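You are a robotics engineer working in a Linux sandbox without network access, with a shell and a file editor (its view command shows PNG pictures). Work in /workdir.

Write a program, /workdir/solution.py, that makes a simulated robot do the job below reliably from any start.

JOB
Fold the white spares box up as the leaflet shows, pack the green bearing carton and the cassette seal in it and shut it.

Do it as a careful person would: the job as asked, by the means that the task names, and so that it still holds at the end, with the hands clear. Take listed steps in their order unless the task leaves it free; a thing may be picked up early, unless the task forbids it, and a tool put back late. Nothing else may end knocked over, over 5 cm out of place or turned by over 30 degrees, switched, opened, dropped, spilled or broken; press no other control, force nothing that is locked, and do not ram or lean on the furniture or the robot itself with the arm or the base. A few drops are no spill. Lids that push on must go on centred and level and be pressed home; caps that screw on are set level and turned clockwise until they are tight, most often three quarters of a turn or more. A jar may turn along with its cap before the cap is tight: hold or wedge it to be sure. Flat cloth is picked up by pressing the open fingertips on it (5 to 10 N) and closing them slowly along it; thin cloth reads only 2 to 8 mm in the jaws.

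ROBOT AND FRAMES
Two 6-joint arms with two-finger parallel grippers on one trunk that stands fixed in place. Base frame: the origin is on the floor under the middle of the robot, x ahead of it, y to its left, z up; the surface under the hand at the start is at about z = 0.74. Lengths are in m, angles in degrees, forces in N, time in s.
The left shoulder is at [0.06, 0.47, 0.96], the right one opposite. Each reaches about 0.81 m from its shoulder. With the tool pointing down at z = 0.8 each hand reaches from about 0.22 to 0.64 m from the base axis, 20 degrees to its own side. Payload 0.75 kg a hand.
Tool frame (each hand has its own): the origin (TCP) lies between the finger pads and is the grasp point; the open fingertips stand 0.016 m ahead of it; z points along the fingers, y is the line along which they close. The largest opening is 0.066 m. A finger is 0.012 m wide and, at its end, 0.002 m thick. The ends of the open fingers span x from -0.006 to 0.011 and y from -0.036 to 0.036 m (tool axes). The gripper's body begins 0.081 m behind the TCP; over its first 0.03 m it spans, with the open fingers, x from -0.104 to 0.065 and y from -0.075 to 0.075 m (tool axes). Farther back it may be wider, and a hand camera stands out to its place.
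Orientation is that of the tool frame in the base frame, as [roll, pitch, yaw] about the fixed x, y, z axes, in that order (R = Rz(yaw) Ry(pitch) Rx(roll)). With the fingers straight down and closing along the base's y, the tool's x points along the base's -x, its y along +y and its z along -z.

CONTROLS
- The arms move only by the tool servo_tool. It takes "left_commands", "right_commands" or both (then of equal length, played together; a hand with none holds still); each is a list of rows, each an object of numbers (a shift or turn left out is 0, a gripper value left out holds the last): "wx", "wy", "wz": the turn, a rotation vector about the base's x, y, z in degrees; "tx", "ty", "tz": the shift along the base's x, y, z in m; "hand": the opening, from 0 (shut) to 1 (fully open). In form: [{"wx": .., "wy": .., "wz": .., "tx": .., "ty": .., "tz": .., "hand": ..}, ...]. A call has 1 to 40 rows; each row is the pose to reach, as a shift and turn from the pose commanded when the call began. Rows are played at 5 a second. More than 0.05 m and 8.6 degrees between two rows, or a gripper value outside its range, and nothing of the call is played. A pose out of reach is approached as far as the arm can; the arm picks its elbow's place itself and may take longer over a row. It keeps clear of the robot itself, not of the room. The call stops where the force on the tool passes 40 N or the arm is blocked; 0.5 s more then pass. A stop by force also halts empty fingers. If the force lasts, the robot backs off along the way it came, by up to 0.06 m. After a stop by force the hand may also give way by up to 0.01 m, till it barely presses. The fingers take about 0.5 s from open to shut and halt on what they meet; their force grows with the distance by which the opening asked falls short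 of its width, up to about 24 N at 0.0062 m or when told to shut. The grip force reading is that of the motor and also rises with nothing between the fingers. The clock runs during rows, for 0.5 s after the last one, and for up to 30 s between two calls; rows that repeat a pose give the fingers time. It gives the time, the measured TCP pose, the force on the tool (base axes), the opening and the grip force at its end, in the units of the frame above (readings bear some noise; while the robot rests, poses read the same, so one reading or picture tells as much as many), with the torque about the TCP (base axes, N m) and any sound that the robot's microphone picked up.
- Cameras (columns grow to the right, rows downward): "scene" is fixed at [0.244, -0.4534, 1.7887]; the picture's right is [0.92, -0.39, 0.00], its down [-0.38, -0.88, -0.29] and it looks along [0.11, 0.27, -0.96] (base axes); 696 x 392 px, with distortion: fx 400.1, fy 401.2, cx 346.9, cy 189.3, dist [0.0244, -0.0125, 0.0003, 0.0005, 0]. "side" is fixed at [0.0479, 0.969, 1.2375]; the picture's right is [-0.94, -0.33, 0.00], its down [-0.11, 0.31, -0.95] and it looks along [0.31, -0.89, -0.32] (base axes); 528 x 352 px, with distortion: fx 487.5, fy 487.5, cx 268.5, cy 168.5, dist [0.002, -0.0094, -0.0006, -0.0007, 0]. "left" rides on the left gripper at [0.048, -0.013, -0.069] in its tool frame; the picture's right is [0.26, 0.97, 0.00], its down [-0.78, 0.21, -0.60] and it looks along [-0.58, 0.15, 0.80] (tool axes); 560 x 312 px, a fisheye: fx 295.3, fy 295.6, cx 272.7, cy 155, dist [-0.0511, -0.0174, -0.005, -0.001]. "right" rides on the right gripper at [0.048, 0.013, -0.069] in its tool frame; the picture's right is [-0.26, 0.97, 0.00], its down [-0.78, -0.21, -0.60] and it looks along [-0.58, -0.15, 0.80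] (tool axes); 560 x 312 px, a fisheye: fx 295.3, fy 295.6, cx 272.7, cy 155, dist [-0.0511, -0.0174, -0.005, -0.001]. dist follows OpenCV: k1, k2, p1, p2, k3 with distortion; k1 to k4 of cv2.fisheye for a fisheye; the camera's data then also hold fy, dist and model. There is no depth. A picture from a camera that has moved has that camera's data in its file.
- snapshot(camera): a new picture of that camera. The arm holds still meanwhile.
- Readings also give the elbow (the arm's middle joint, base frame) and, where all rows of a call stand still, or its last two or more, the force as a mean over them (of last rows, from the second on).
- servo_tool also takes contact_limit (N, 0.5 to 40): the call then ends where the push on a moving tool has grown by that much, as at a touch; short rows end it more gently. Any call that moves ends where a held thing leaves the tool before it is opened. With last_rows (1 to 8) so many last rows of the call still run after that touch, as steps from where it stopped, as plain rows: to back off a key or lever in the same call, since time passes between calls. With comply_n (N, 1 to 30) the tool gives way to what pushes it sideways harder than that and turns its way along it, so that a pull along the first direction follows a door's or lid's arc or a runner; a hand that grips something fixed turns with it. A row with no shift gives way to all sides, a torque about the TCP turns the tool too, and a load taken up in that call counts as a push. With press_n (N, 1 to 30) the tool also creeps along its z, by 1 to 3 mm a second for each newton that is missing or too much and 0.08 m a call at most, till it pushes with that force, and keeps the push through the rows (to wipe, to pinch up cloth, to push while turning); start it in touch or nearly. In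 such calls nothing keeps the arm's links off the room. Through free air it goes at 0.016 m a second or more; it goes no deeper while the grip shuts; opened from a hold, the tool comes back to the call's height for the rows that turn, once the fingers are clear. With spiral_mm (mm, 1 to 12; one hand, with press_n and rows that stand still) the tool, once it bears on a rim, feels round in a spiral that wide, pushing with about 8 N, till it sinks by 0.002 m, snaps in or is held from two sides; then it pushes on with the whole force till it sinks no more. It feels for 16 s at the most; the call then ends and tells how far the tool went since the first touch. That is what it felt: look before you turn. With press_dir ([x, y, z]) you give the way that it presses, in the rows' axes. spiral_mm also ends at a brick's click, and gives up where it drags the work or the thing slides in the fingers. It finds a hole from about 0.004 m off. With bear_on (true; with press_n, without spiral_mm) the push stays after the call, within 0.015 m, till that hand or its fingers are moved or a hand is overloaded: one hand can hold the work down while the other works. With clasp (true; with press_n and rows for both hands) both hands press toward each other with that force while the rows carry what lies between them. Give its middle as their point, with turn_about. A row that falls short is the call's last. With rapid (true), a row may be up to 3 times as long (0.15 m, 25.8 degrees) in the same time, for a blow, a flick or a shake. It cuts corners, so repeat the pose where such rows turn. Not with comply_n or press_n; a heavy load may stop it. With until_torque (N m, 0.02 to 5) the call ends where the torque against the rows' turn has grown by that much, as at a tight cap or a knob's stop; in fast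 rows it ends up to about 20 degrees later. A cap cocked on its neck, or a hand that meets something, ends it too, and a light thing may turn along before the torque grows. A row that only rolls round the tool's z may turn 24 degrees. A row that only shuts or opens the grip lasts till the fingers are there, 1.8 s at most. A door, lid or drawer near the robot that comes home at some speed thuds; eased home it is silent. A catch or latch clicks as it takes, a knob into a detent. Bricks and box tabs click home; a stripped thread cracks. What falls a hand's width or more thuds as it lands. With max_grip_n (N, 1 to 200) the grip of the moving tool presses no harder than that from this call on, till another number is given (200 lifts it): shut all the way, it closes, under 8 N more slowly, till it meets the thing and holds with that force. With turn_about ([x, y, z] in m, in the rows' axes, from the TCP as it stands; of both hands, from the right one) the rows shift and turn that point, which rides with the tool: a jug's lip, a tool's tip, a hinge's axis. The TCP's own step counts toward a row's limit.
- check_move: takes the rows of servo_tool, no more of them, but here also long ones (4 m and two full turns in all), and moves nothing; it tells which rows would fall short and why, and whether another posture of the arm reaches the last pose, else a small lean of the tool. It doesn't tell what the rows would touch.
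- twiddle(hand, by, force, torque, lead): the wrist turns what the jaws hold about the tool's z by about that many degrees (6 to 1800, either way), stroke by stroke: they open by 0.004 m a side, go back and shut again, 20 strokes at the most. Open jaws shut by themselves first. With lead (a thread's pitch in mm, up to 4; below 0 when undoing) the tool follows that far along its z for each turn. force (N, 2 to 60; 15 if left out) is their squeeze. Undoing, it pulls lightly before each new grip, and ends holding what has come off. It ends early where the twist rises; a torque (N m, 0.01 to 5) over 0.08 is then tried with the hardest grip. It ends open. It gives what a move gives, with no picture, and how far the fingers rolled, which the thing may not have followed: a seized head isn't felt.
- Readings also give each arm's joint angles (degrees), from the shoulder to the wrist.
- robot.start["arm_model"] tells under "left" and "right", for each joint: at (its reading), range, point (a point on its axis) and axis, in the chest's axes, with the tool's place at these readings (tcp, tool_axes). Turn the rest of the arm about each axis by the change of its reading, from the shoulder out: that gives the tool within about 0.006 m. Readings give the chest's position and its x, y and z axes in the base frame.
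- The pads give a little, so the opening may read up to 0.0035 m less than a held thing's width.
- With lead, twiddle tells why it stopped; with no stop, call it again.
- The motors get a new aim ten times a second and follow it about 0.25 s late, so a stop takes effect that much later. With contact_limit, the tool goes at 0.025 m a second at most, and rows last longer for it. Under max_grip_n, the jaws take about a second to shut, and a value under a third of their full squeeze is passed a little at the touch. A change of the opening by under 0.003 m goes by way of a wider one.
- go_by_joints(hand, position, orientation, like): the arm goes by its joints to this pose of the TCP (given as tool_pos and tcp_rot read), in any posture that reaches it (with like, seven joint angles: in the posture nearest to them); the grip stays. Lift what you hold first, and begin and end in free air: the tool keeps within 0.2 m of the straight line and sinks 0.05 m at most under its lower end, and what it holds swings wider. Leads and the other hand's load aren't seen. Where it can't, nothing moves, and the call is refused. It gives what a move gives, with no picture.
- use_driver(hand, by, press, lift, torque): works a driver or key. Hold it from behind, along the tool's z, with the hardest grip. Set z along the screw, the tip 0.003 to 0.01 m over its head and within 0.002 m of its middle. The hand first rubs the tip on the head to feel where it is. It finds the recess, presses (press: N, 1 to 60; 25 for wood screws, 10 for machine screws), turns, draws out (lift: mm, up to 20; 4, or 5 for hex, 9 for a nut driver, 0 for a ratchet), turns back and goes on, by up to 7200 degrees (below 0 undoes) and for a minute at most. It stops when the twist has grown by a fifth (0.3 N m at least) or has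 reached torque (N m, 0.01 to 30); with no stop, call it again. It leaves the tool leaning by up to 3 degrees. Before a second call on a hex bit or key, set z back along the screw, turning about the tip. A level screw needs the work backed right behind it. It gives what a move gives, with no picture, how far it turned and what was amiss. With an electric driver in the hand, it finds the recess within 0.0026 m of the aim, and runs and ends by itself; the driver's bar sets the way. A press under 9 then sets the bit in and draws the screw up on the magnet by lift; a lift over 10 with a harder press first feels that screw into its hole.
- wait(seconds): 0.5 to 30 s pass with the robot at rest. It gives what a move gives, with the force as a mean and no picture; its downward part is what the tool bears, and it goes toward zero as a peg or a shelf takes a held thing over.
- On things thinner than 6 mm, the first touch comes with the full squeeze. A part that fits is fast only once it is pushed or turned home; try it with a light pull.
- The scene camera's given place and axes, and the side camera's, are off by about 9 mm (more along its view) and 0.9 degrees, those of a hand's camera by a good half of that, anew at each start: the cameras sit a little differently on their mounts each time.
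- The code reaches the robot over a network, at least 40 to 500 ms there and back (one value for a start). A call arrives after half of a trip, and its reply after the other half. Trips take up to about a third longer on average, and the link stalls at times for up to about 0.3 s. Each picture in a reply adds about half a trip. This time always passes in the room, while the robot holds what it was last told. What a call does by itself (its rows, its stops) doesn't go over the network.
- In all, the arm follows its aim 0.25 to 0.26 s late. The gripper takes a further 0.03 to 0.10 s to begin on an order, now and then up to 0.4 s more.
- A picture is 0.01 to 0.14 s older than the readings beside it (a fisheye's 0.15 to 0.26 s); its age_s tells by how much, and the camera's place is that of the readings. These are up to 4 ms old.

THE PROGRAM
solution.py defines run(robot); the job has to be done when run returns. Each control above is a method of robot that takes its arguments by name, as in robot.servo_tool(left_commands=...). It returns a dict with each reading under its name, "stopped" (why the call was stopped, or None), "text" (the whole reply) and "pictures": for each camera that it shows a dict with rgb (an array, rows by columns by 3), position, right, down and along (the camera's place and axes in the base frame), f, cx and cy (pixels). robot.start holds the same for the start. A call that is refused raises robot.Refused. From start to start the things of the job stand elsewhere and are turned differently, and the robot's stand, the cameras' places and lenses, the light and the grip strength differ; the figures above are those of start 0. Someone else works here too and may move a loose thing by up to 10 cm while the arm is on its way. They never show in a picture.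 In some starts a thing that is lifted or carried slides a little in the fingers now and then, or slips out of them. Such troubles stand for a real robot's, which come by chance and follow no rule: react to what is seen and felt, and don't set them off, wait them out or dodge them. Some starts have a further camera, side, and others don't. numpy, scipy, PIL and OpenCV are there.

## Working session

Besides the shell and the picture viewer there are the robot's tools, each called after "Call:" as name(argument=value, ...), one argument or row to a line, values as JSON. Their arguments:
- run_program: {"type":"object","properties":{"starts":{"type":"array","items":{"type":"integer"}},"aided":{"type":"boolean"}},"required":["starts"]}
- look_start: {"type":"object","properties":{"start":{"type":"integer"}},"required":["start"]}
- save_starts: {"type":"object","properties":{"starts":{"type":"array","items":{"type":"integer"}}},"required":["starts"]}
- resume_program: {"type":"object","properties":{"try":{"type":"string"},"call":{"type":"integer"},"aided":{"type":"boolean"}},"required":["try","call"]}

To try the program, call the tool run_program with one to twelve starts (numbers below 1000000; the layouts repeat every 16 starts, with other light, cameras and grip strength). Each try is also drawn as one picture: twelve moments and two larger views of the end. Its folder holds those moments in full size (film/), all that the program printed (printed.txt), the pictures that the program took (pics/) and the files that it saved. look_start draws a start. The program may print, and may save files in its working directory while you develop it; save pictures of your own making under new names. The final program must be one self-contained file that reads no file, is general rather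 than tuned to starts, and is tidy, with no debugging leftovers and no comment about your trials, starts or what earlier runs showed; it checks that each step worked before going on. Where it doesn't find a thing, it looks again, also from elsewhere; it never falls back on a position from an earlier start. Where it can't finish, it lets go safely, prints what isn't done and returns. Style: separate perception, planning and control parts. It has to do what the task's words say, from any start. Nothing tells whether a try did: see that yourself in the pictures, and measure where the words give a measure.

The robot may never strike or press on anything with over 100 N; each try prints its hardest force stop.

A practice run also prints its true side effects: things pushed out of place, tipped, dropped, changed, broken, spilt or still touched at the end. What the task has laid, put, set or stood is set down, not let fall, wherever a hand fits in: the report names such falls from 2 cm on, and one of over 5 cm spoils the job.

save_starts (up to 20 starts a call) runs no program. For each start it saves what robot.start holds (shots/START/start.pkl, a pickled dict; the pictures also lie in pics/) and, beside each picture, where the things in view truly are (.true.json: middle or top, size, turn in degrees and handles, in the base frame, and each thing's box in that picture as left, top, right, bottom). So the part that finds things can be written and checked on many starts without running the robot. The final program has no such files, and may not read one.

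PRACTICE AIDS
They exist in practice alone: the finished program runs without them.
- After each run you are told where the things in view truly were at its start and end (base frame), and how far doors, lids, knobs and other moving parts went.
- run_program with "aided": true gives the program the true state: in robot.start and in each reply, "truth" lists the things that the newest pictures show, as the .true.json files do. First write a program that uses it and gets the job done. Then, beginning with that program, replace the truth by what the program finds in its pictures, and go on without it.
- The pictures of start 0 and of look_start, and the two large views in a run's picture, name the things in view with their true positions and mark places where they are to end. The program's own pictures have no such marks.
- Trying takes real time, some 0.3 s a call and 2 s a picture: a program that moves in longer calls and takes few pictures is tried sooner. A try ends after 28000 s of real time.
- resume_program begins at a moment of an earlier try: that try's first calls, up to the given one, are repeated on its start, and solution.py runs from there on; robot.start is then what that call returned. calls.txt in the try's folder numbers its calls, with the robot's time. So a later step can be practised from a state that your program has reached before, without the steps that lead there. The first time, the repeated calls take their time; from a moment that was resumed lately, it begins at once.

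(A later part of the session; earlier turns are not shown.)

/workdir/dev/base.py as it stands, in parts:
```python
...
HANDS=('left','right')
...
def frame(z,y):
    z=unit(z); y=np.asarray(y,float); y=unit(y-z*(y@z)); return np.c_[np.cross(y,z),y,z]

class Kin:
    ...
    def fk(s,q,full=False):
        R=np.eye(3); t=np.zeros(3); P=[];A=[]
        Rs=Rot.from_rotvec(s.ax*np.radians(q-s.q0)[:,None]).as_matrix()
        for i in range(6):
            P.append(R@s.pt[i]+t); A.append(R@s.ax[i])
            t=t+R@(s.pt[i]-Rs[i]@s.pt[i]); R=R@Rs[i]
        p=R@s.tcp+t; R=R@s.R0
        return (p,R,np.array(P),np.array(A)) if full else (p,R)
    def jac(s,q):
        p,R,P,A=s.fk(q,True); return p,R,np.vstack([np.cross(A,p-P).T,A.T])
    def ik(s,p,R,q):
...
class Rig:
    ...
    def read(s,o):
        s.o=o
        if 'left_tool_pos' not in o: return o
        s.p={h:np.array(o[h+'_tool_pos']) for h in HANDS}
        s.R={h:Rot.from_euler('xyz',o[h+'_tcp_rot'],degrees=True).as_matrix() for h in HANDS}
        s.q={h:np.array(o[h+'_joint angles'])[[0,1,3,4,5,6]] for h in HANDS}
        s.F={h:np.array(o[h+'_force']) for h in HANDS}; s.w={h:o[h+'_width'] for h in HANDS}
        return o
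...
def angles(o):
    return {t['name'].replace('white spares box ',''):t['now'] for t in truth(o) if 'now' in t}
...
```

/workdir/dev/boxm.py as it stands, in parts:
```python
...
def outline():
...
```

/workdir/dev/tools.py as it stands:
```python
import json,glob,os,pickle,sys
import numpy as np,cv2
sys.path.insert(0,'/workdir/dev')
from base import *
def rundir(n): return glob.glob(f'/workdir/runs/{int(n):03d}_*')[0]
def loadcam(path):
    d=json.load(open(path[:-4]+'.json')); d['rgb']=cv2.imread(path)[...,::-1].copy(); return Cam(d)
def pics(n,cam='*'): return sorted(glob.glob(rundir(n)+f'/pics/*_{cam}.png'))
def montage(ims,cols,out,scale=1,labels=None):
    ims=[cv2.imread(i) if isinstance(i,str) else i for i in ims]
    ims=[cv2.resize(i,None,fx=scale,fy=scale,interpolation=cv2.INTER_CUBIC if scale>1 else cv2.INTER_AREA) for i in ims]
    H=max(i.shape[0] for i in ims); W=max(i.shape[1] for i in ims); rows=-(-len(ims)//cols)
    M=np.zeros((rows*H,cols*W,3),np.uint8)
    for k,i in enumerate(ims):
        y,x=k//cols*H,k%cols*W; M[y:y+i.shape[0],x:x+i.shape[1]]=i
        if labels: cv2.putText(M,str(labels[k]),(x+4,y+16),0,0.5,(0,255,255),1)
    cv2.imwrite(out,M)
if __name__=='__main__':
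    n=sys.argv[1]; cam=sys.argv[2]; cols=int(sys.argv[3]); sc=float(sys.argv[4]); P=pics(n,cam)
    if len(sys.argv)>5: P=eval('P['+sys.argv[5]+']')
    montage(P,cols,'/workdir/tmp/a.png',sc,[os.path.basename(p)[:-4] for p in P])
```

Call:
run_program(
  starts=[7,1],
  aided=true,
)

```text
start 7: the program ran to its end; ended at 192 s after 140 calls; force stops 0; side effects: none; picture: runs/006_start7/film.png
truly, at the start (base frame, m): white spares box middle [0.389, -0.094, 0.741], turned 180.0 degrees; green bearing carton middle [0.58, 0.174, 0.754], turned 51.0 degrees; white spares box inside top [0.389, -0.096, 0.743], turned 180.0 degrees; cassette seal middle [0.509, 0.238, 0.752], turned -132.0 degrees; teal t-shirt middle [0.423, 0.552, 0.794], its own corners (two of the hem, then the upper outer ends) [[0.483, 0.559, 0.746], [0.472, 0.585, 0.745], [0.504, 0.553, 0.758], [0.461, 0.648, 0.783]], the middle of its top edge [0.403, 0.602, 0.848], 10% lying open; white spares box right side middle [0.267, -0.093, 0.741], turned to 0.0 degrees (shut 90.0, open 0.0); white spares box right back ear middle [0.267, -0.219, 0.741], turned to 0.0 degrees (shut 90.0, open 0.0); white spares box back wall middle [0.388, -0.221, 0.741], turned to -0.0 degrees (shut 90.0, open 0.0); white spares box right front ear middle [0.269, 0.034, 0.741], turned to -0.0 degrees (shut 90.0, open 0.0); white spares box front wall middle [0.39, 0.033, 0.741], turned to -0.0 degrees (shut 90.0, open 0.0); white spares box left side middle [0.511, -0.095, 0.741], turned to 0.0 degrees (shut 90.0, open 0.0); white spares box left back ear middle [0.51, -0.221, 0.741], turned to 0.0 degrees (shut 90.0, open 0.0); white spares box right lid wing middle [0.275, -0.345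, 0.741], turned to 0.0 degrees (shut 90.0, open 0.0); white spares box lid middle [0.387, -0.342, 0.741], turned to 0.0 degrees (shut 90.0, open 0.0); grey laundry tote middle [0.53, 0.54, 0.782], turned 180.0 degrees; white spares box wall top middle [0.39, 0.061, 0.741], turned to -0.0 degrees (shut 90.0, open 0.0)
truly, at the end (base frame, m): white spares box middle [0.389, -0.094, 0.741], turned 180.0 degrees; green bearing carton middle [0.58, 0.174, 0.754], turned 51.0 degrees; white spares box inside top [0.389, -0.096, 0.743], turned 180.0 degrees; cassette seal middle [0.509, 0.238, 0.752], turned -132.0 degrees; white spares box left lid wing middle [0.499, -0.347, 0.741], turned to 0.0 degrees (shut 90.0, open 0.0); white spares box left back ear middle [0.51, -0.221, 0.741], turned to 0.0 degrees (shut 90.0, open 0.0); white spares box lid middle [0.387, -0.342, 0.741], turned to 0.0 degrees (shut 90.0, open 0.0); white spares box back wall middle [0.388, -0.221, 0.741], turned to -0.0 degrees (shut 90.0, open 0.0); white spares box inner wall middle [0.391, 0.089, 0.741], turned to 0.0 degrees (shut 90.0, open 0.0); white spares box lid flap middle [0.386, -0.459, 0.741], turned to 0.0 degrees (shut 90.0, open 0.0); white spares box left side middle [0.511, -0.095, 0.741], turned to 0.0 degrees (shut 90.0, open 0.0); white spares box wall top middle [0.39, 0.061, 0.741], turned to -0.0 degrees (shut 90.0, open 0.0); blue order tray middle [0.545, 0.206, 0.746], turned 48.0 degrees; white spares box right lid wing middle [0.275, -0.345, 0.741], turned to 0.0 degrees (shut 90.0, open 0.0); white spares box right back ear middle [0.267, -0.219, 0.741], turned to 0.0 degrees (shut 90.0, open 0.0); white spares box front wall middle [0.39, 0.033, 0.741], turned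 to -0.0 degrees (shut 90.0, open 0.0)
truly, parts that move: white spares box right side turns from 90 (shut) to 0 (open) degrees: 0 at the start, 0 to 0 on the way, 0 at the end; white spares box right back ear turns from 90 (shut) to 0 (open) degrees: 0 at the start, 0 to 0 on the way, 0 at the end; white spares box back wall turns from 90 (shut) to 0 (open) degrees: -0 at the start, -0 to -0 on the way, -0 at the end; white spares box right front ear turns from 90 (shut) to 0 (open) degrees: -0 at the start, -0 to -0 on the way, -0 at the end; white spares box front wall turns from 90 (shut) to 0 (open) degrees: -0 at the start, -0 to -0 on the way, -0 at the end; white spares box left side turns from 90 (shut) to 0 (open) degrees: 0 at the start, 0 to 0 on the way, 0 at the end; white spares box left back ear turns from 90 (shut) to 0 (open) degrees: 0 at the start, 0 to 0 on the way, 0 at the end; white spares box right lid wing turns from 90 (shut) to 0 (open) degrees: 0 at the start, 0 to 0 on the way, 0 at the end

start 1: the program ran to its end; ended at 159 s after 140 calls; force stops 0; side effects: none; picture: runs/006_start1/film.png
truly, at the start (base frame, m): white spares box middle [0.394, -0.088, 0.741], turned 171.0 degrees; green bearing carton middle [0.385, 0.269, 0.754], turned -137.0 degrees; white spares box inside top [0.394, -0.09, 0.743], turned 171.0 degrees; cassette seal middle [0.446, 0.195, 0.752], turned 40.0 degrees; white spares box right side middle [0.274, -0.069, 0.741], turned to 0.0 degrees (shut 90.0, open 0.0); blue order tray middle [0.415, 0.232, 0.746], turned -140.0 degrees; white spares box back wall middle [0.374, -0.213, 0.741], turned to -0.0 degrees (shut 90.0, open 0.0); white spares box inner wall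 middle [0.422, 0.093, 0.741], turned to 0.0 degrees (shut 90.0, open 0.0); white spares box right back ear middle [0.255, -0.194, 0.741], turned to 0.0 degrees (shut 90.0, open 0.0); white spares box wall top middle [0.418, 0.065, 0.741], turned to -0.0 degrees (shut 90.0, open 0.0); white spares box front wall middle [0.414, 0.037, 0.741], turned to -0.0 degrees (shut 90.0, open 0.0); white spares box right front ear middle [0.294, 0.057, 0.741], turned to -0.0 degrees (shut 90.0, open 0.0); white spares box left side middle [0.514, -0.107, 0.741], turned to 0.0 degrees (shut 90.0, open 0.0); white spares box left back ear middle [0.495, -0.232, 0.741], turned to 0.0 degrees (shut 90.0, open 0.0); white spares box left front ear middle [0.534, 0.019, 0.741], turned to -0.0 degrees (shut 90.0, open 0.0); white spares box lid middle [0.356, -0.333, 0.741], turned to 0.0 degrees (shut 90.0, open 0.0)
truly, at the end (base frame, m): white spares box middle [0.394, -0.088, 0.741], turned 171.0 degrees; green bearing carton middle [0.385, 0.269, 0.754], turned -137.0 degrees; white spares box inside top [0.394, -0.09, 0.743], turned 171.0 degrees; cassette seal middle [0.446, 0.195, 0.752], turned 40.0 degrees; white spares box back wall middle [0.374, -0.213, 0.741], turned to -0.0 degrees (shut 90.0, open 0.0); white spares box lid middle [0.356, -0.333, 0.741], turned to 0.0 degrees (shut 90.0, open 0.0); white spares box left back ear middle [0.495, -0.232, 0.741], turned to 0.0 degrees (shut 90.0, open 0.0); white spares box left lid wing middle [0.466, -0.354, 0.741], turned to 0.0 degrees (shut 90.0, open 0.0); blue order tray middle [0.415, 0.232, 0.746], turned -140.0 degrees; white spares box inner wall middle [0.422, 0.093, 0.741], turned to 0.0 degrees (shut 90.0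, open 0.0); white spares box right back ear middle [0.255, -0.194, 0.741], turned to 0.0 degrees (shut 90.0, open 0.0); white spares box right lid wing middle [0.245, -0.319, 0.741], turned to 0.0 degrees (shut 90.0, open 0.0); white spares box wall top middle [0.418, 0.065, 0.741], turned to -0.0 degrees (shut 90.0, open 0.0); white spares box left side middle [0.514, -0.107, 0.741], turned to 0.0 degrees (shut 90.0, open 0.0); white spares box lid flap middle [0.338, -0.449, 0.741], turned to 0.0 degrees (shut 90.0, open 0.0); white spares box front wall middle [0.414, 0.037, 0.741], turned to -0.0 degrees (shut 90.0, open 0.0)
truly, parts that move: white spares box right side turns from 90 (shut) to 0 (open) degrees: 0 at the start, 0 to 0 on the way, 0 at the end; white spares box back wall turns from 90 (shut) to 0 (open) degrees: -0 at the start, -0 to -0 on the way, -0 at the end; white spares box inner wall turns from 90 (shut) to 0 (open) degrees: 0 at the start, 0 to 0 on the way, 0 at the end; white spares box right back ear turns from 90 (shut) to 0 (open) degrees: 0 at the start, 0 to 0 on the way, 0 at the end; white spares box wall top turns from 90 (shut) to 0 (open) degrees: -0 at the start, -0 to -0 on the way, -0 at the end; white spares box front wall turns from 90 (shut) to 0 (open) degrees: -0 at the start, -0 to -0 on the way, -0 at the end; white spares box right front ear turns from 90 (shut) to 0 (open) degrees: -0 at the start, -0 to -0 on the way, -0 at the end; white spares box left side turns from 90 (shut) to 0 (open) degrees: 0 at the start, 0 to 0 on the way, 0 at the end
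```

```bash
cd /workdir; cat > tmp/fr.py <<'EOF'
import sys; sys.path.insert(0,'/workdir/dev')
from tools import *
from scipy.optimize import least_squares
np.set_printoptions(precision=2,suppress=True,linewidth=170,formatter={'float':lambda x:f'{x:5.2f}'})
for n in(6,7):
  M,D=pickle.load(open(rundir(n)+'/D.pkl','rb'))
  for h in HANDS:
    kin=Kin(M[h],np.array([0,0,.96])); Q=[];QC=[];JI=[];G=[]
    for tag,d in D:
        cp,cR,p,R,q,F=d[h]; qm=kin.ik(p,R,q)[0]; qm=(qm+q)/2; Q.append(qm); QC.append(kin.ik(cp,cR,q)[0]); JI.append(np.linalg.inv(kin.jac(q)[2]))
        p,R,P,A=kin.fk(q,True); hand=P[4]+R[:,2]*0.08
        g=lambda j,pt:np.cross(A[j],pt-P[j])[2]
        G.append([[0,0],[-g(1,P[2]),-g(1,hand)],[-g(2,P[4]),-g(2,hand)],[0,-g(3,hand)],[0,-g(4,hand)],[0,0]])
    Q,QC,JI,G=map(np.array,(Q,QC,JI,G)); tags=np.array([t for t,_ in D]); E=Q-QC; dq=np.diff(Q,axis=0,prepend=Q[:1])
    mv=(np.abs(dq)>0.35)&(tags=='small')[:,None]
    def pred(x): return np.degrees(JI@np.r_[x[:3]/1e3,np.radians(x[3:6])])-x[6:12]*np.sign(dq)+G[...,1]*x[12:18]-x[18:24]*np.sign(dq)*np.abs(G[...,1])
    o=least_squares(lambda x:np.r_[((pred(x)-E)*mv).ravel(),x[12:]*.02],np.zeros(24)); x=o.x; R_=(E-pred(x))
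    print(n,h,'off',x[:6],'fric',x[6:12]); print('   sag',x[12:18],'fric*g',x[18:],'rms',np.sqrt((R_**2*mv).sum(0)/mv.sum(0)))
    w=np.nonzero(tags=='wait')[0]; print('   creep in wait',np.abs(dq[w]).mean(0),'big resid',np.abs(R_[w-1]).mean(0))
    if n==6 and h=='right':
        for i in range(1,32): print(tags[i][0],Q[i].round(),dq[i],E[i],D[i][1][h][5])
EOF
python tmp/fr.py
```

```text
6 left off [-6.22  8.17 -5.71  1.47  1.04  0.58] fric [ 0.17 -0.65  1.65  0.01  0.46  0.07]
   sag [-0.00  1.77 -4.49 -3.48  4.86 -0.00] fric*g [-0.00  3.07 -4.10  7.35 -3.63  0.00] rms [ 0.25  0.36  0.31  0.45  0.52  0.61]
   creep in wait [ 0.02  0.07  0.14  0.05  0.08  0.05] big resid [ 0.17  0.28  0.38  0.43  0.59  0.44]
6 right off [ 3.04  2.20  8.60  1.12 -0.60  0.28] fric [ 0.10  0.10 -0.28  0.17  0.07  0.18]
   sag [ 0.00  2.05  3.40 -10.72  5.16  0.00] fric*g [-0.00  1.66  3.19  0.85  4.67  0.00] rms [ 0.22  0.28  0.47  0.38  0.66  0.49]
   creep in wait [ 0.03  0.05  0.09  0.05  0.07  0.04] big resid [ 0.25  0.26  0.32  0.48  0.47  0.52]
b [28.00 30.00 79.00 -0.00 71.00 60.00] [-23.28 18.37 -3.41 -0.24 -15.95  8.70] [ 0.22 -0.41  0.54 -0.22  0.27  0.24] [-8.10 -4.70  0.10]
w [28.00 30.00 79.00 -0.00 71.00 59.00] [-0.01  0.00 -0.05  0.03 -0.04 -0.02] [ 0.20 -0.41  0.48 -0.20  0.22  0.22] [-6.70 -3.70  0.90]
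s [28.00 30.00 79.00 -0.00 71.00 59.00] [-0.00  0.01 -0.02  0.00  0.01 -0.00] [-0.04  0.02  0.40 -0.20 -0.12 -0.03] [-1.80  0.00 -2.00]
s [28.00 30.00 79.00 -0.00 71.00 59.00] [-0.21  0.01  0.02  0.00 -0.03 -0.16] [ 0.22  0.11  0.40 -0.20 -0.21  0.28] [-0.40  0.70 -1.60]
s [28.00 29.00 85.00 -0.00 66.00 59.00] [-0.01 -0.83  6.44 -0.01 -4.80 -0.05] [ 0.20  0.95  0.09 -0.21  0.06  0.23] [10.40  5.00 -1.70]
s [29.00 32.00 81.00 -0.00 67.00 61.00] [ 1.43  2.49 -4.33 -0.02  0.92  1.54] [-0.04 -0.66  1.40 -0.21 -0.54  0.09] [-10.10 -4.50  0.20]
s [28.00 32.00 80.00 -0.00 68.00 60.00] [-0.53  0.10 -0.88  0.02  1.11 -0.43] [ 0.25 -0.13  1.24 -0.20 -0.59  0.47] [-7.10 -3.90 -0.70]
s [28.00 32.00 80.00 -0.00 68.00 60.00] [-0.47  0.02 -0.05 -0.00  0.03 -0.57] [ 0.24 -0.07  1.05 -0.21 -0.47  0.36] [-4.10 -3.20 -1.00]
s [28.00 32.00 79.00 -0.00 68.00 60.00] [-0.02  0.10 -0.58 -0.01  0.10 -0.07] [ 0.27 -0.72  1.22 -0.22 -0.37  0.35] [-8.60 -3.80 -1.10]
s [28.00 33.00 78.00 -0.00 69.00 60.00] [ 0.01  0.72 -1.12  0.00  0.40 -0.04] [ 0.16 -0.79  1.25 -0.22 -0.32  0.19] [-7.80 -5.20 -1.70]
b [15.00 20.00 100.00 -6.00 58.00 -16.00] [-13.13 -12.41 22.20 -5.90 -10.79 -75.84] [-0.51  0.98 -0.41  1.51  0.70 -1.25] [ 9.50  2.30 -2.30]
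w [15.00 20.00 100.00 -6.00 58.00 -16.00] [ 0.01 -0.01  0.06 -0.02  0.05 -0.14] [-0.51  0.97 -0.34  1.49  0.74 -1.39] [ 7.50  2.40 -3.40]
s [14.00 23.00 98.00 -6.00 57.00 -17.00] [-0.51  2.99 -2.74 -0.07 -0.89 -0.40] [-0.30 -0.53  0.66  1.46  0.67 -1.18] [-7.40 -1.00  0.60]
s [16.00 26.00 96.00 -6.00 56.00 -15.00] [ 1.93  3.13 -2.00 -0.19 -0.89  2.07] [-0.46 -0.72  0.81  1.47  0.70 -1.43] [-7.70 -1.70  1.50]
s [19.00 26.00 94.00 -6.00 58.00 -12.00] [ 2.90  0.09 -1.66  0.02  1.85  2.76] [-0.43 -0.41  1.03  1.42  0.14 -1.25] [-6.00 -3.10 -0.40]
s [19.00 31.00 91.00 -6.00 57.00 -11.00] [ 0.09  4.07 -3.06 -0.15 -0.96  0.34] [-0.53 -0.66  1.05  1.39  0.38 -1.30] [-8.30 -3.00  0.90]
s [19.00 31.00 91.00 -6.00 57.00 -11.00] [ 0.02  0.01 -0.09  0.00  0.08  0.02] [-0.52 -0.15  0.94  1.35 -0.01 -1.21] [-4.60 -1.20 -1.50]
s [20.00 31.00 91.00 -6.00 58.00 -11.00] [ 0.34  0.02 -0.33  0.03  0.58  0.14] [-0.45 -0.01  1.10  1.34 -0.06 -1.25] [-5.40 -2.20 -1.10]
s [18.00 32.00 85.00 -6.00 61.00 -14.00] [-1.97  1.52 -5.68  0.10  3.39 -2.37] [-0.42 -0.52  0.92  1.09  0.11 -1.06] [-8.90 -2.00 -0.90]
s [17.00 32.00 85.00 -6.00 61.00 -14.00] [-0.68  0.01  0.41  0.07  0.11 -0.75] [-0.24  0.84 -0.16  1.13  0.46 -0.95] [ 9.30  2.00 -1.80]
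b [21.00  8.00 121.00 19.00 46.00 24.00] [ 3.96 -24.13 35.80 25.65 -15.55 38.82] [-0.48  0.20  0.13 -0.19  0.35 -0.64] [ 7.50  3.40 -2.50]
w [21.00  8.00 121.00 20.00 45.00 24.00] [ 0.01 -0.27  0.28  0.43 -0.32  0.03] [-0.47 -0.07  0.41  0.25  0.04 -0.62] [ 7.70  2.70 -2.10]
s [21.00  8.00 122.00 20.00 44.00 24.00] [ 0.03 -0.02  0.41  0.31 -0.97 -0.10] [-0.46 -0.55  0.48  0.30 -0.18 -0.37] [ 5.70  1.20  1.10]
s [18.00  5.00 124.00 20.00 46.00 21.00] [-3.19 -2.53  2.40  0.09  1.31 -3.26] [-0.17 -0.08  0.38  0.26 -0.25 -0.31] [ 8.10  2.10 -4.00]
s [16.00  4.00 125.00 20.00 46.00 20.00] [-1.35 -1.06  1.04  0.20  0.34 -1.43] [ 0.03 -0.27  0.34  0.29 -0.13 -0.08] [ 5.90  2.70 -3.40]
s [16.00  4.00 127.00 21.00 45.00 18.00] [-0.76 -0.09  1.78  0.65 -1.27 -1.65] [-0.19 -0.51  0.37  0.26  0.22 -0.27] [ 6.70  1.00 -1.40]
s [16.00  4.00 128.00 21.00 44.00 17.00] [-0.02  0.01  0.88  0.34 -0.64 -0.50] [-0.16 -0.23  0.38  0.37  0.13 -0.40] [ 7.60  2.30 -2.40]
s [14.00  4.00 128.00 22.00 44.00 16.00] [-1.58  0.01 -0.04  0.08  0.13 -1.45] [-0.13 -1.08  1.34  0.44 -0.32 -0.33] [-5.00 -1.10 -1.00]
s [14.00  4.00 128.00 22.00 44.00 15.00] [-0.31 -0.02 -0.04  0.22 -0.01 -0.60] [-0.05 -1.00  0.60  0.42  0.14 -0.23] [ 1.20  0.60  0.30]
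s [16.00  6.00 124.00 21.00 46.00 19.00] [ 1.88  1.81 -4.30 -0.89  1.70  3.31] [-0.21 -1.31  1.32  0.65 -0.34 -0.41] [-6.30 -2.20  0.00]
b [36.00 -5.00 136.00 22.00 31.00 -17.00] [20.14 -10.48 12.14  1.43 -14.82 -35.29] [-0.95 -0.13 -0.18  1.62  1.37 -1.89] [ 5.30  3.80 -2.20]Traceback (most recent call last):
  File "/workdir/tmp/fr.py", line 6, in <module>
    M,D=pickle.load(open(rundir(n)+'/D.pkl','rb'))
                         ~~~~~~^^^
  File "/workdir/dev/tools.py", line 5, in rundir
    def rundir(n): return glob.glob(f'/workdir/runs/{int(n):03d}_*')[0]
                          ~~~~~~~~~~~~~~~~~~~~~~~~~~~~~~~~~~~~~~~~~~^^^
IndexError: list index out of range
```

```bash
cd /workdir; python - <<'EOF'
s=open('tmp/fr.py').read()
s=s.replace("for n in(6,7):","for n in('006_start7','006_start1'):").replace("rundir(n)+'/D.pkl'","'runs/'+n+'/D.pkl'")
s=s.replace("JI.append(np.linalg.inv(kin.jac(q)[2]))","JI.append(np.linalg.inv(kin.jac(q)[2])@np.block([[np.eye(3),np.zeros((3,3))],[np.zeros((3,3)),cR]]))")
s=s.replace("    if n==6 and h=='right':\n        for i in range(1,32): print(tags[i][0],Q[i].round(),dq[i],E[i],D[i][1][h][5])","""    if h=='right':
        for k in range(14):
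            i=slice(1+10*k,11+10*k); print(Q[i][0].round(),(R_[i]*mv[i]).sum(0)/np.maximum(1,mv[i].sum(0)))""")
open('tmp/fr.py','w').write(s)
EOF
python tmp/fr.py
```

```text
006_start7 left off [ 2.05  0.67  6.62 -0.67 -0.80  0.04] fric [ 0.18 -0.04  0.62  0.07  0.24  0.20]
   sag [-0.00  2.42  2.33  5.44 -2.73 -0.00] fric*g [-0.00  1.96 -0.33  6.58  1.13  0.00] rms [ 0.10  0.10  0.19  0.19  0.15  0.18]
   creep in wait [ 0.02  0.07  0.14  0.05  0.08  0.05] big resid [ 0.10  0.10  0.18  0.17  0.27  0.16]
006_start7 right off [ 0.66  0.83  6.89 -0.91 -0.77  0.03] fric [ 0.11 -0.06  0.20  0.15  0.18  0.11]
   sag [-0.00  2.16  1.77  1.72  2.56 -0.00] fric*g [-0.00  1.95  1.18  1.96  3.11  0.00] rms [ 0.11  0.16  0.18  0.07  0.18  0.16]
   creep in wait [ 0.03  0.05  0.09  0.05  0.07  0.04] big resid [ 0.11  0.21  0.20  0.18  0.27  0.16]
[28.00 30.00 79.00 -0.00 71.00 60.00] [-0.03  0.20 -0.27  0.00  0.31  0.02]
[15.00 20.00 100.00 -6.00 58.00 -16.00] [ 0.01  0.05  0.08  0.00 -0.06 -0.01]
[21.00  8.00 121.00 19.00 46.00 24.00] [-0.11 -0.17  0.20 -0.02 -0.10 -0.22]
[36.00 -5.00 136.00 22.00 31.00 -17.00] [-0.03 -0.18  0.09  0.05  0.16 -0.11]
[21.00 19.00 99.00  5.00 53.00 -54.00] [ 0.01  0.01  0.01  0.00  0.02 -0.13]
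[42.00  2.00 129.00 -3.00 40.00 32.00] [ 0.08 -0.22  0.28 -0.09 -0.19  0.14]
[13.00 12.00 114.00 24.00 53.00 -32.00] [ 0.01  0.04 -0.01 -0.03  0.00  0.02]
[32.00  5.00 128.00 -14.00 27.00 19.00] [ 0.04 -0.12  0.00 -0.11  0.05  0.13]
[49.00 -4.00 138.00 -30.00 47.00 68.00] [ 0.07 -0.10  0.01 -0.04  0.24  0.15]
[26.00 -11.00 144.00 -27.00 36.00 36.00] [-0.08  0.04  0.01  0.04 -0.21 -0.14]
[31.00 21.00 93.00 -0.00 63.00 -36.00] [ 0.07  0.10 -0.10  0.00  0.08  0.12]
[30.00 21.00 105.00 -27.00 46.00 16.00] [-0.02 -0.01  0.06  0.06 -0.04  0.07]
[32.00 -2.00 122.00  0.00 56.00 -49.00] [ 0.18 -0.20 -0.06  0.00  0.03  0.11]
[23.00 30.00 82.00  0.00 67.00 31.00] [-0.00  0.24 -0.33  0.00  0.37 -0.12]
006_start1 left off [ 1.48 -1.45  7.32  0.66 -0.93 -0.01] fric [ 0.14 -0.22 -0.32 -0.06  0.19  0.10]
   sag [ 0.00  2.31  1.84 10.19  3.54 -0.00] fric*g [ 0.00  2.25  2.95  7.73  2.13  0.00] rms [ 0.12  0.11  0.17  0.27  0.15  0.27]
   creep in wait [ 0.01  0.05  0.10  0.06  0.07  0.04] big resid [ 0.10  0.12  0.21  0.20  0.14  0.22]
006_start1 right off [ 0.96  0.86  8.96 -1.09 -0.76  0.14] fric [ 0.18  0.04  0.30  0.11  0.20  0.17]
   sag [-0.00  2.27  1.44 12.80  0.22  0.00] fric*g [ 0.00  1.61  0.37  2.92  0.77  0.00] rms [ 0.12  0.12  0.17  0.15  0.16  0.19]
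   creep in wait [ 0.01  0.04  0.10  0.05  0.06  0.05] big resid [ 0.11  0.22  0.24  0.11  0.17  0.21]
[28.00 -4.00 125.00  5.00 59.00 -30.00] [ 0.03 -0.07 -0.04  0.00  0.12  0.04]
[38.00  3.00 117.00  0.00 60.00 36.00] [ 0.04 -0.13  0.16  0.00 -0.13 -0.06]
[27.00  6.00 124.00 25.00 49.00  0.00] [-0.09  0.05 -0.10  0.08  0.08 -0.08]
[33.00  3.00 127.00 14.00 49.00 14.00] [-0.01 -0.03  0.05 -0.11 -0.02  0.11]
[ 9.00  0.00 123.00 19.00 47.00 18.00] [-0.11 -0.03  0.04  0.20  0.05 -0.14]
[28.00  7.00 119.00 -0.00 51.00 26.00] [ 0.06 -0.09  0.14  0.00 -0.09  0.09]
[39.00  3.00 127.00  2.00 45.00  5.00] [-0.08  0.00  0.05  0.00  0.05 -0.07]
[18.00 22.00 94.00 14.00 51.00 -54.00] [-0.13 -0.08 -0.05  0.28  0.04 -0.32]
[30.00 -1.00 123.00 10.00 43.00 -46.00] [ 0.13 -0.04 -0.09 -0.20  0.07  0.22]
[ 8.00  6.00 121.00 35.00 48.00 -2.00] [ 0.16  0.06 -0.17 -0.11 -0.06  0.34]
[46.00 -4.00 125.00 -1.00 50.00 41.00] [-0.08 -0.01  0.09  0.00 -0.19  0.05]
[26.00 17.00 99.00  1.00 41.00 46.00] [ 0.01  0.12 -0.11  0.06  0.05 -0.02]
[ 9.00 20.00 93.00  9.00 58.00 -39.00] [-0.00  0.03  0.11  0.03 -0.22 -0.13]
[35.00 19.00 92.00 -8.00 68.00 -7.00] [-0.07  0.12 -0.09  0.00 -0.01 -0.17]
```

```bash
cd /workdir; cat > dev/a_geom.py <<'EOF'
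"""Fold the white spares box, pack the bearing carton and the cassette seal, and shut the box."""
import cv2
import numpy as np
from scipy.ndimage import gaussian_filter, map_coordinates
from scipy.spatial.transform import Rotation

# ======================================================================================
# Geometry: frames, the arms, the hands and the cameras
# ======================================================================================

HANDS = ("left", "right")
EX, EY, EZ = np.eye(3)
TABLE_Z = 0.740
TIP_AHEAD = 0.016
FULL_OPEN = 0.066


class GiveUp(Exception):
    """The job cannot be carried on."""


def unit(v):
    v = np.asarray(v, float)
    return v / np.linalg.norm(v, axis=-1, keepdims=True)


def from_rotvec(w):
    return Rotation.from_rotvec(w, degrees=True).as_matrix()


def to_rotvec(R):
    return Rotation.from_matrix(R).as_rotvec(degrees=True)


def turn(axis, degrees):
    return from_rotvec(unit(axis) * degrees)


def rot_y(degrees):
    c, s = np.cos(np.radians(degrees)), np.sin(np.radians(degrees))
    return np.array([[c, 0, s], [0, 1, 0], [-s, 0, c]])


def rot_z(degrees):
    c, s = np.cos(np.radians(degrees)), np.sin(np.radians(degrees))
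    return np.array([[c, -s, 0], [s, c, 0], [0, 0, 1]])


def wrap(degrees):
    return (degrees + 180) % 360 - 180


def nearest_rotation(M):
    U, _, V = np.linalg.svd(M)
    return U @ V


def pointing(yaw, tilt=0.0, toward=0.0):
    """Fingers down, turned by `yaw`, then leant by `tilt` so that they point to the bearing `toward`."""
    return rot_z(toward) @ rot_y(-tilt) @ rot_z(yaw - toward) @ rot_y(180)


class Kinematics:
    """An arm with a ball wrist. Angles: bearing, upper arm from upright, elbow bend, roll, pitch, roll."""

    def __init__(self, model, chest):
        point = np.array(model["point"]) + chest
        self.shoulder = point[1]
        self.upper = np.linalg.norm(point[3] - point[1])
        self.fore = np.linalg.norm(point[5] - point[3])
        self.hand = np.linalg.norm(np.array(model["tcp"]) + chest - point[5])

    def forward(self, q):
        """TCP, tool axes, and a point and the direction of each joint's axis."""
        R1 = rot_z(q[0])
        R3 = R1 @ rot_y(q[1] + q[2])
        R4 = R3 @ rot_z(q[3])
        R = R4 @ rot_y(q[4]) @ rot_z(q[5])
        elbow = self.shoulder + R1 @ rot_y(q[1])[:, 2] * self.upper
        wrist = elbow + R3[:, 2] * self.fore
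        points = np.array([self.shoulder, self.shoulder, elbow, wrist, wrist, wrist])
        axes = np.array([EZ, R1[:, 1], R1[:, 1], R3[:, 2], R4[:, 1], R[:, 2]])
        return wrist + R[:, 2] * self.hand, R, points, axes

    def inverse(self, tcp, R):
        d = tcp - R[:, 2] * self.hand - self.shoulder
        cosine = (d @ d - self.upper ** 2 - self.fore ** 2) / (2 * self.upper * self.fore)
        bend = np.arccos(np.clip(cosine, -1, 1))
        upper = np.arctan2(np.hypot(d[0], d[1]), d[2]) - np.arctan2(
            self.fore * np.sin(bend), self.upper + self.fore * np.cos(bend))
        q = np.degrees([np.arctan2(d[1], d[0]), upper, bend])
        W = (rot_z(q[0]) @ rot_y(q[1] + q[2])).T @ R
        return np.r_[q, np.degrees([np.arctan2(W[1, 2], W[0, 2]), np.arccos(np.clip(W[2, 2], -1, 1)),
                                    np.arctan2(W[2, 1], -W[2, 0])])]

    @staticmethod
    def margin(q):
        """Degrees left to the nearest joint limit or singular posture."""
        return min(77 - q[1], q[2] - 18, 155 - q[2], 150 - abs(q[3]), q[4] - 12, 121 - q[4], 168 - abs(q[5]))

    def levers(self, q):
        """Lever of the hand's weight about each joint."""
        _, R, points, axes = self.forward(q)
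        return -np.cross(axes, points[4] + 0.08 * R[:, 2] - points)[:, 2]


def camera_mount(hand):
    """Place and axes of a hand's camera in its tool frame."""
    s = -1 if hand == "left" else 1
    right, along = unit([-0.26 * s, 0.97, 0]), unit([-0.58, -0.15 * s, 0.80])
    return np.array([0.048, 0.013 * s, -0.069]), nearest_rotation(np.c_[right, np.cross(along, right), along])


def finger_hull(side, width):
    """Corners of one finger in the tool frame."""
    sections = [(16, -4.8, 4.8, 0, 2), (-40, -25, 22, 5, 24), (-60, -27, 26, 2, 25), (-81, -27, 26, 2, 25)]
    return np.array([(x, side * (500 * width + y), z) for z, x0, x1, y0, y1 in sections
                     for x in (x0, x1) for y in (y0, y1)]) / 1000


def hand_balls(hand, width):
    """Balls (x, y, z, radius) in the tool frame that cover the hand."""
    balls = [(0, s * (500 * width + y), z, r) for s in (-1, 1)
             for y, z, r in ((1, 12, 6), (3, 2, 10), (7, -12, 15), (12, -32, 22), (14, -60, 26))]
    balls += [(x, y, -96, 22) for x in (-14, 14) for y in (-58, -29, 0, 29, 58)]
    balls += [(0, 0, z, 36) for z in (-125, -160, -195)]
    balls += [(-97, 0, -112, 33), (-55, 0, -132, 24), (54, -13 if hand == "left" else 13, -78, 17)]
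    return np.array(balls, float) / 1000


class Camera:
    """A picture with its lens and its place."""

    def __init__(self, picture):
        self.rgb = np.asarray(picture["rgb"])
        self.place = np.array(picture["position"], float)
        self.axes = nearest_rotation(np.c_[picture["right"], picture["down"], picture["along"]])
        self.focal = np.array([picture["f"], picture.get("fy", picture["f"])], float)
        self.centre = np.array([picture["cx"], picture["cy"]], float)
        self.dist = np.array(picture.get("dist", [0] * 5), float)
        self.fisheye = picture.get("model") == "fisheye"

    def project(self, points):
        X, k = (np.asarray(points) - self.place) @ self.axes, self.dist
        if self.fisheye:
            r = np.hypot(X[..., 0], X[..., 1]) + 1e-12
            angle = np.arctan2(r, X[..., 2])
            a2 = np.minimum(angle, 1.3) ** 2
            bent = angle * (1 + a2 * (k[0] + a2 * (k[1] + a2 * (k[2] + a2 * k[3]))))
            return X[..., :2] * (bent / r)[..., None] * self.focal + self.centre
        x, y = (X[..., i] / np.maximum(X[..., 2], 1e-3) for i in (0, 1))
        r2 = np.minimum(x * x + y * y, 2)
        gain = 1 + r2 * (k[0] + r2 * (k[1] + r2 * k[4]))
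        return np.stack([x * gain + 2 * k[2] * x * y + k[3] * (r2 + 2 * x * x),
                         y * gain + k[2] * (r2 + 2 * y * y) + 2 * k[3] * x * y], -1) * self.focal + self.centre

    def rays(self, pixels):
        """Unit directions, in the base frame, of an (n, 2) array of pixels."""
        K = np.array([[self.focal[0], 0, self.centre[0]], [0, self.focal[1], self.centre[1]], [0, 0, 1]])
        undistort = cv2.fisheye.undistortPoints if self.fisheye else cv2.undistortPoints
        flat = undistort(np.ascontiguousarray(pixels, float).reshape(-1, 1, 2), K, self.dist).reshape(-1, 2)
        return unit(np.c_[flat, np.ones(len(flat))]) @ self.axes.T

    def on_plane(self, pixels, z):
        d = self.rays(pixels)
        return self.place + d * ((z - self.place[2]) / d[:, 2])[:, None]

    def normals(self, points, tangents, outward):
        """Pixels of edge points, and the unit normals of those edges in the picture."""
        pixels = self.project(points)
        along = self.project(points + 1e-3 * tangents) - pixels
        normal = unit(np.c_[-along[:, 1], along[:, 0]] + 1e-12)
        side = ((self.project(points + 1e-3 * outward) - pixels) * normal).sum(1)
        return pixels, normal * np.where(side < 0, -1, 1)[:, None]

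    def gradient(self, points, normal):
        """How far a pixel moves along `normal` for each metre that its point moves."""
        pixels = self.project(points)
        return np.stack([((self.project(points + 1e-4 * e) - pixels) * normal).sum(1) for e in np.eye(3)], 1) / 1e-4


EOF
cat > dev/b_box.py <<'EOF'
# ======================================================================================
# The box: panels and creases. Box frame: origin in the middle of the floor panel, x to the far
# side wall, y to the double front wall, z up from the middle of the card.
# ======================================================================================

CARD = 0.0027


class Panel:
    """A convex piece of the blank (mm), hinged to its parent along the first side of its outline."""

    def __init__(self, parent, pivot, axis, outline):
        self.parent = parent
        self.pivot = np.array([*pivot, 0.0]) / 1000
        self.axis = np.array([*axis, 0.0])
        self.outline = np.c_[np.array(outline) / 1000, np.zeros(len(outline))]
        self.sides = np.roll(self.outline, -1, 0) - self.outline
        normals = unit(np.cross(self.sides, EZ))
        self.normals = normals * np.sign(((self.outline - self.outline.mean(0)) * normals).sum(1))[:, None]
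        self.limits = (self.normals * self.outline).sum(1)


def make_panels():
    def band(parent, y0, y1, half0, half1, sense):
        return Panel(parent, (0, y0), (sense, 0), [(-half0, y0), (half0, y0), (half1, y1), (-half1, y1)])

    panels = {"floor": band(None, -101.5, 101.5, 96.5, 96.5, 1),
              "front": band("floor", 101.5, 152, 97, 97, 1),
              "rim": band("front", 152, 158, 94, 94, 1),
              "inner": band("rim", 158, 205.5, 94, 91.5, 1),
              "back": band("floor", -101.5, -152, 96.5, 96.5, -1),
              "lid": band("back", -152, -344, 92, 92, -1),
              "flap": band("lid", -344, -387, 86, 76, -1)}
    for s, side in ((1, "far"), (-1, "near")):
        def mirrored(points):
            return [(s * x, y) for x, y in points]
        panels[side] = Panel("floor", (s * 96.5, 0), (0, -s),
                             mirrored([(96.5, -98), (96.5, 98), (146.5, 98), (146.5, -98)]))
        for e, end in ((1, "front"), (-1, "back")):
            ear = [(99.5, 98), (144.5, 98), (144.5, 135), (135, 157), (99.5, 157)]
            panels[f"{side} {end} ear"] = Panel(side, (0, e * 98), (e, 0), mirrored([(x, e * y) for x, y in ear]))
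        wing = [(92, -338), (92, -160), (103, -163), (114, -171), (125, -186), (134, -206), (134, -323)]
        panels[f"{side} wing"] = Panel("lid", (s * 92, 0), (0, -s), mirrored(wing))
    return panels


PANELS = make_panels()
CREASES = [name for name in PANELS if name != "floor"]


def panel_frames(angles, R=np.eye(3), t=np.zeros(3)):
    """For each panel the rotation and shift that take it from the flat blank to its folded place."""
    frames = {"floor": (R, t)}
    for name in CREASES:
        panel = PANELS[name]
        R0, t0 = frames[panel.parent]
        fold = turn(panel.axis, angles.get(name, 0.0))
        frames[name] = (R0 @ fold, t0 + R0 @ (panel.pivot - fold @ panel.pivot))
    return frames


def first_hit(frames, origin, directions):
    """Distance along each ray to the nearest panel (inf where there is none), and that panel's number."""
    nearest, which = np.full(len(directions), np.inf), np.full(len(directions), -1)
    for number, (name, (R, t)) in enumerate(frames.items()):
        o, d = (origin - t) @ R, directions @ R
        reach = -o[2] / np.where(np.abs(d[:, 2]) < 1e-9, 1e-9, d[:, 2])
        spot = o + d * reach[:, None]
        hit = (reach > 0) & (reach < nearest) & (spot @ PANELS[name].normals.T <= PANELS[name].limits).all(1)
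        nearest[hit], which[hit] = reach[hit], number
    return nearest, which


def make_features():
    """Points on the blank's cut edges, creases and slots: panel, kind, place, direction, outward normal."""
    rows = []

    def add(name, kind, start, side, normal):
        length = np.linalg.norm(side)
        for u in np.arange(0.004, length - 0.002, 0.005):
            rows.append((name, kind, start + side * u / length, side / length, normal))

    for name in CREASES:
        panel = PANELS[name]
        for i, (start, side, normal) in enumerate(zip(panel.outline, panel.sides, panel.normals)):
            carries_child = i == 2 and name in ("front", "rim", "back") or name == "lid" or (
                name in ("far", "near") and i != 2)
            if i == 0 or not carries_child:
                add(name, "crease" if i == 0 else "cut", start, side, normal)
    for s in (-1, 1):
        add("floor", "slot", np.array([s * 0.035, 0.094, 0]), EX * s * 0.036, EY)
    names, kinds, points, tangents, normals = map(np.array, zip(*rows))
    tabs = (names == "inner") & (normals[:, 1] > 0.9) & (np.abs(np.abs(points[:, 0]) - 0.053) < 0.017)
    points[tabs, 1] += 0.0025
    return names, kinds, points, tangents, normals


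F_PANEL, F_KIND, F_POINT, F_TANGENT, F_NORMAL = make_features()


def carried_by(crease):
    """Names of the panels that turn with a crease."""
    names = [crease]
    for name in CREASES:
        if PANELS[name].parent in names:
            names.append(name)
    return names


F_MOVED_BY = {name: np.isin(F_PANEL, carried_by(name)) for name in CREASES}


EOF
cat > dev/d_control.py <<'EOF'
# ======================================================================================
# Control: fingertip paths, with the joints' sag and friction made up for
# ======================================================================================

ROW_TIME = 0.2
SAG = np.array([0, 2.2, 1.8, 6.0, 2.5, 0])
FRICTION = np.array([0.15, 0.0, 0.25, 0.1, 0.2, 0.15])
LOAD_FRICTION = np.array([0, 1.8, 1.1, 3.0, 2.0, 0])


class Way:
    """A waypoint: the point between the fingertips, the tool's axes and the opening (None: as before)."""

    def __init__(self, tip=None, R=None, width=None):
        self.tip, self.R, self.width = tip, R, width


class Arm:
    """What one arm reads, what it is meant to do, and what it was told in order to do so."""

    def __init__(self, hand, start):
        self.hand = hand
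        self.kin = Kinematics(start["arm_model"][hand], np.array(start["chest position"]))
        self.read(start)
        self.bias, self.lag = np.zeros(6), np.zeros(6)
        self.aim_width = self.width
        self.anchor()

    def read(self, reply):
        R = Rotation.from_euler("xyz", reply[self.hand + "_tcp_rot"], degrees=True).as_matrix()
        self.q = self.kin.inverse(np.array(reply[self.hand + "_tool_pos"]), R)
        self.width = reply[self.hand + "_width"]
        self.force = np.array(reply[self.hand + "_force"])

    def anchor(self):
        """Take the measured posture as the aim."""
        self.aim, self.lag = self.q.copy(), np.zeros(6)
        self.told = self.kin.forward(self.command_for(self.q, self.lag))[:2]

    def command_for(self, q, lag):
        levers = self.kin.levers(q)
        return q - SAG * levers + lag * (FRICTION + LOAD_FRICTION * np.abs(levers)) - self.bias


class Motion:
    """Plays fingertip paths, given in the true frame that the tracker has worked out."""

    def __init__(self, robot, arms, tracker):
        self.robot, self.arms, self.tracker = robot, arms, tracker
        self.reply = robot.start

    def call(self, name, **arguments):
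        self.reply = getattr(self.robot, name)(**arguments)
        if "left_tool_pos" in self.reply:
            for arm in self.arms.values():
                arm.read(self.reply)
        return self.reply

    def pose(self, hand):
        """Where the fingertips are."""
        return self.tracker.tip_pose(hand, self.arms[hand].q)

    def aim(self, hand):
        """Where the fingertips are meant to be."""
        return self.tracker.tip_pose(hand, self.arms[hand].aim)

    def rows_of(self, hand, ways, speed, spin):
        """Cut a path into steps of one row's time."""
        (tip, R), width, steps = self.aim(hand), self.arms[hand].aim_width, []
        for way in ways:
            shift = np.zeros(3) if way.tip is None else np.asarray(way.tip) - tip
            swing = np.zeros(3) if way.R is None else to_rotvec(way.R @ R.T)
            grow = 0 if way.width is None else way.width - width
            count = int(np.ceil(max(np.linalg.norm(shift) / speed, np.linalg.norm(swing) / spin, 0.01) / ROW_TIME))
            steps += [(tip + shift * u, from_rotvec(swing * u) @ R, width + grow * u)
                      for u in np.arange(1, count + 1) / count]
            tip, R, width = steps[-1]
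        return steps

    def move(self, speed=0.12, spin=28, free=(), options=None, **paths):
        """Play the hands' paths together. Hands named in `free` end in free air, so their error is learnt."""
        steps = {hand: self.rows_of(hand, ways, speed, spin) for hand, ways in paths.items()}
        count = max(map(len, steps.values()))
        plans, before = {}, {hand: self.arms[hand].q.copy() for hand in paths}
        for hand, rows in steps.items():
            arm, plans[hand] = self.arms[hand], []
            lag, last = arm.lag, arm.q if hand in free else arm.aim
            for tip, R, width in rows + rows[-1:] * (count - len(rows)):
                q = self.tracker.joints_for(hand, tip, R)
                if arm.kin.margin(q) < -4:
                    raise GiveUp(f"the {hand} hand cannot reach {np.round(tip, 3)}")
                lag, last = np.clip(lag + (q - last) / 0.12, -1, 1), q
                plans[hand].append((q, lag, width, arm.kin.forward(arm.command_for(q, lag))[:2]))
        if not self.send(plans, options or {}):
            return False
        for hand in free:
            arm = self.arms[hand]
            error = arm.q - arm.aim
            stuck_short = (np.abs(arm.q - before[hand]) < 0.1) & (error * arm.lag > 0)
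            arm.bias += np.where(stuck_short, 0, np.clip(0.8 * error, -0.6, 0.6))
        return True

    def send(self, plans, options):
        """Send the planned rows, 40 a call, halving any step that is too long for one row."""
        hands, rows = list(plans), []
        last = {hand: self.arms[hand].told for hand in hands}
        for entries in zip(*plans.values()):
            entries = dict(zip(hands, entries))
            gaps = {h: (e[3][0] - last[h][0], to_rotvec(e[3][1] @ last[h][1].T)) for h, e in entries.items()}
            parts = int(max(max(np.linalg.norm(d) / 0.049, np.linalg.norm(w) / 8.4) for d, w in gaps.values())) + 1
            rows += [{h: (*entries[h][:3], (last[h][0] + d * u, from_rotvec(w * u) @ last[h][1]))
                      for h, (d, w) in gaps.items()} for u in np.arange(1, parts + 1) / parts]
            last = {hand: entries[hand][3] for hand in hands}
        for first in range(0, len(rows), 40):
            batch, commands = rows[first:first + 40], {}
            for hand in hands:
                p0, R0 = self.arms[hand].told
                commands[hand + "_commands"] = [
                    dict(zip(("tx", "ty", "tz", "wx", "wy", "wz", "hand"),
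                             map(float, (*(p - p0), *to_rotvec(R @ R0.T), np.clip(width / FULL_OPEN, 0, 1)))))
                    for _, _, width, (p, R) in (row[hand] for row in batch)]
            reply = self.call("servo_tool", **commands, **options)
            for hand in hands:
                arm = self.arms[hand]
                arm.aim, arm.lag, arm.aim_width, arm.told = batch[-1][hand]
            if reply["stopped"] or "out of reach" in reply["text"]:
                for hand in hands:
                    self.arms[hand].anchor()
                return False
        return True

    def settle(self, tolerance=0.0012, tries=4, **targets):
        """Correct hands in free air until their fingertips are at the target points."""
        for _ in range(tries):
            off = [hand for hand, tip in targets.items() if np.linalg.norm(self.pose(hand)[0] - tip) > tolerance]
            if not off:
                return
            self.move(free=off, **{hand: [Way(targets[hand])] for hand in off})

    def go(self, speed=0.15, tolerance=None, **paths):
        """Move through free air, and settle at the end if a tolerance is given."""
        done = self.move(speed=speed, spin=35, free=list(paths), **paths)
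        if done and tolerance:
            self.settle(tolerance, **{hand: self.aim(hand)[0] for hand in paths})
        return done


EOF
```

```text
(no output)
```

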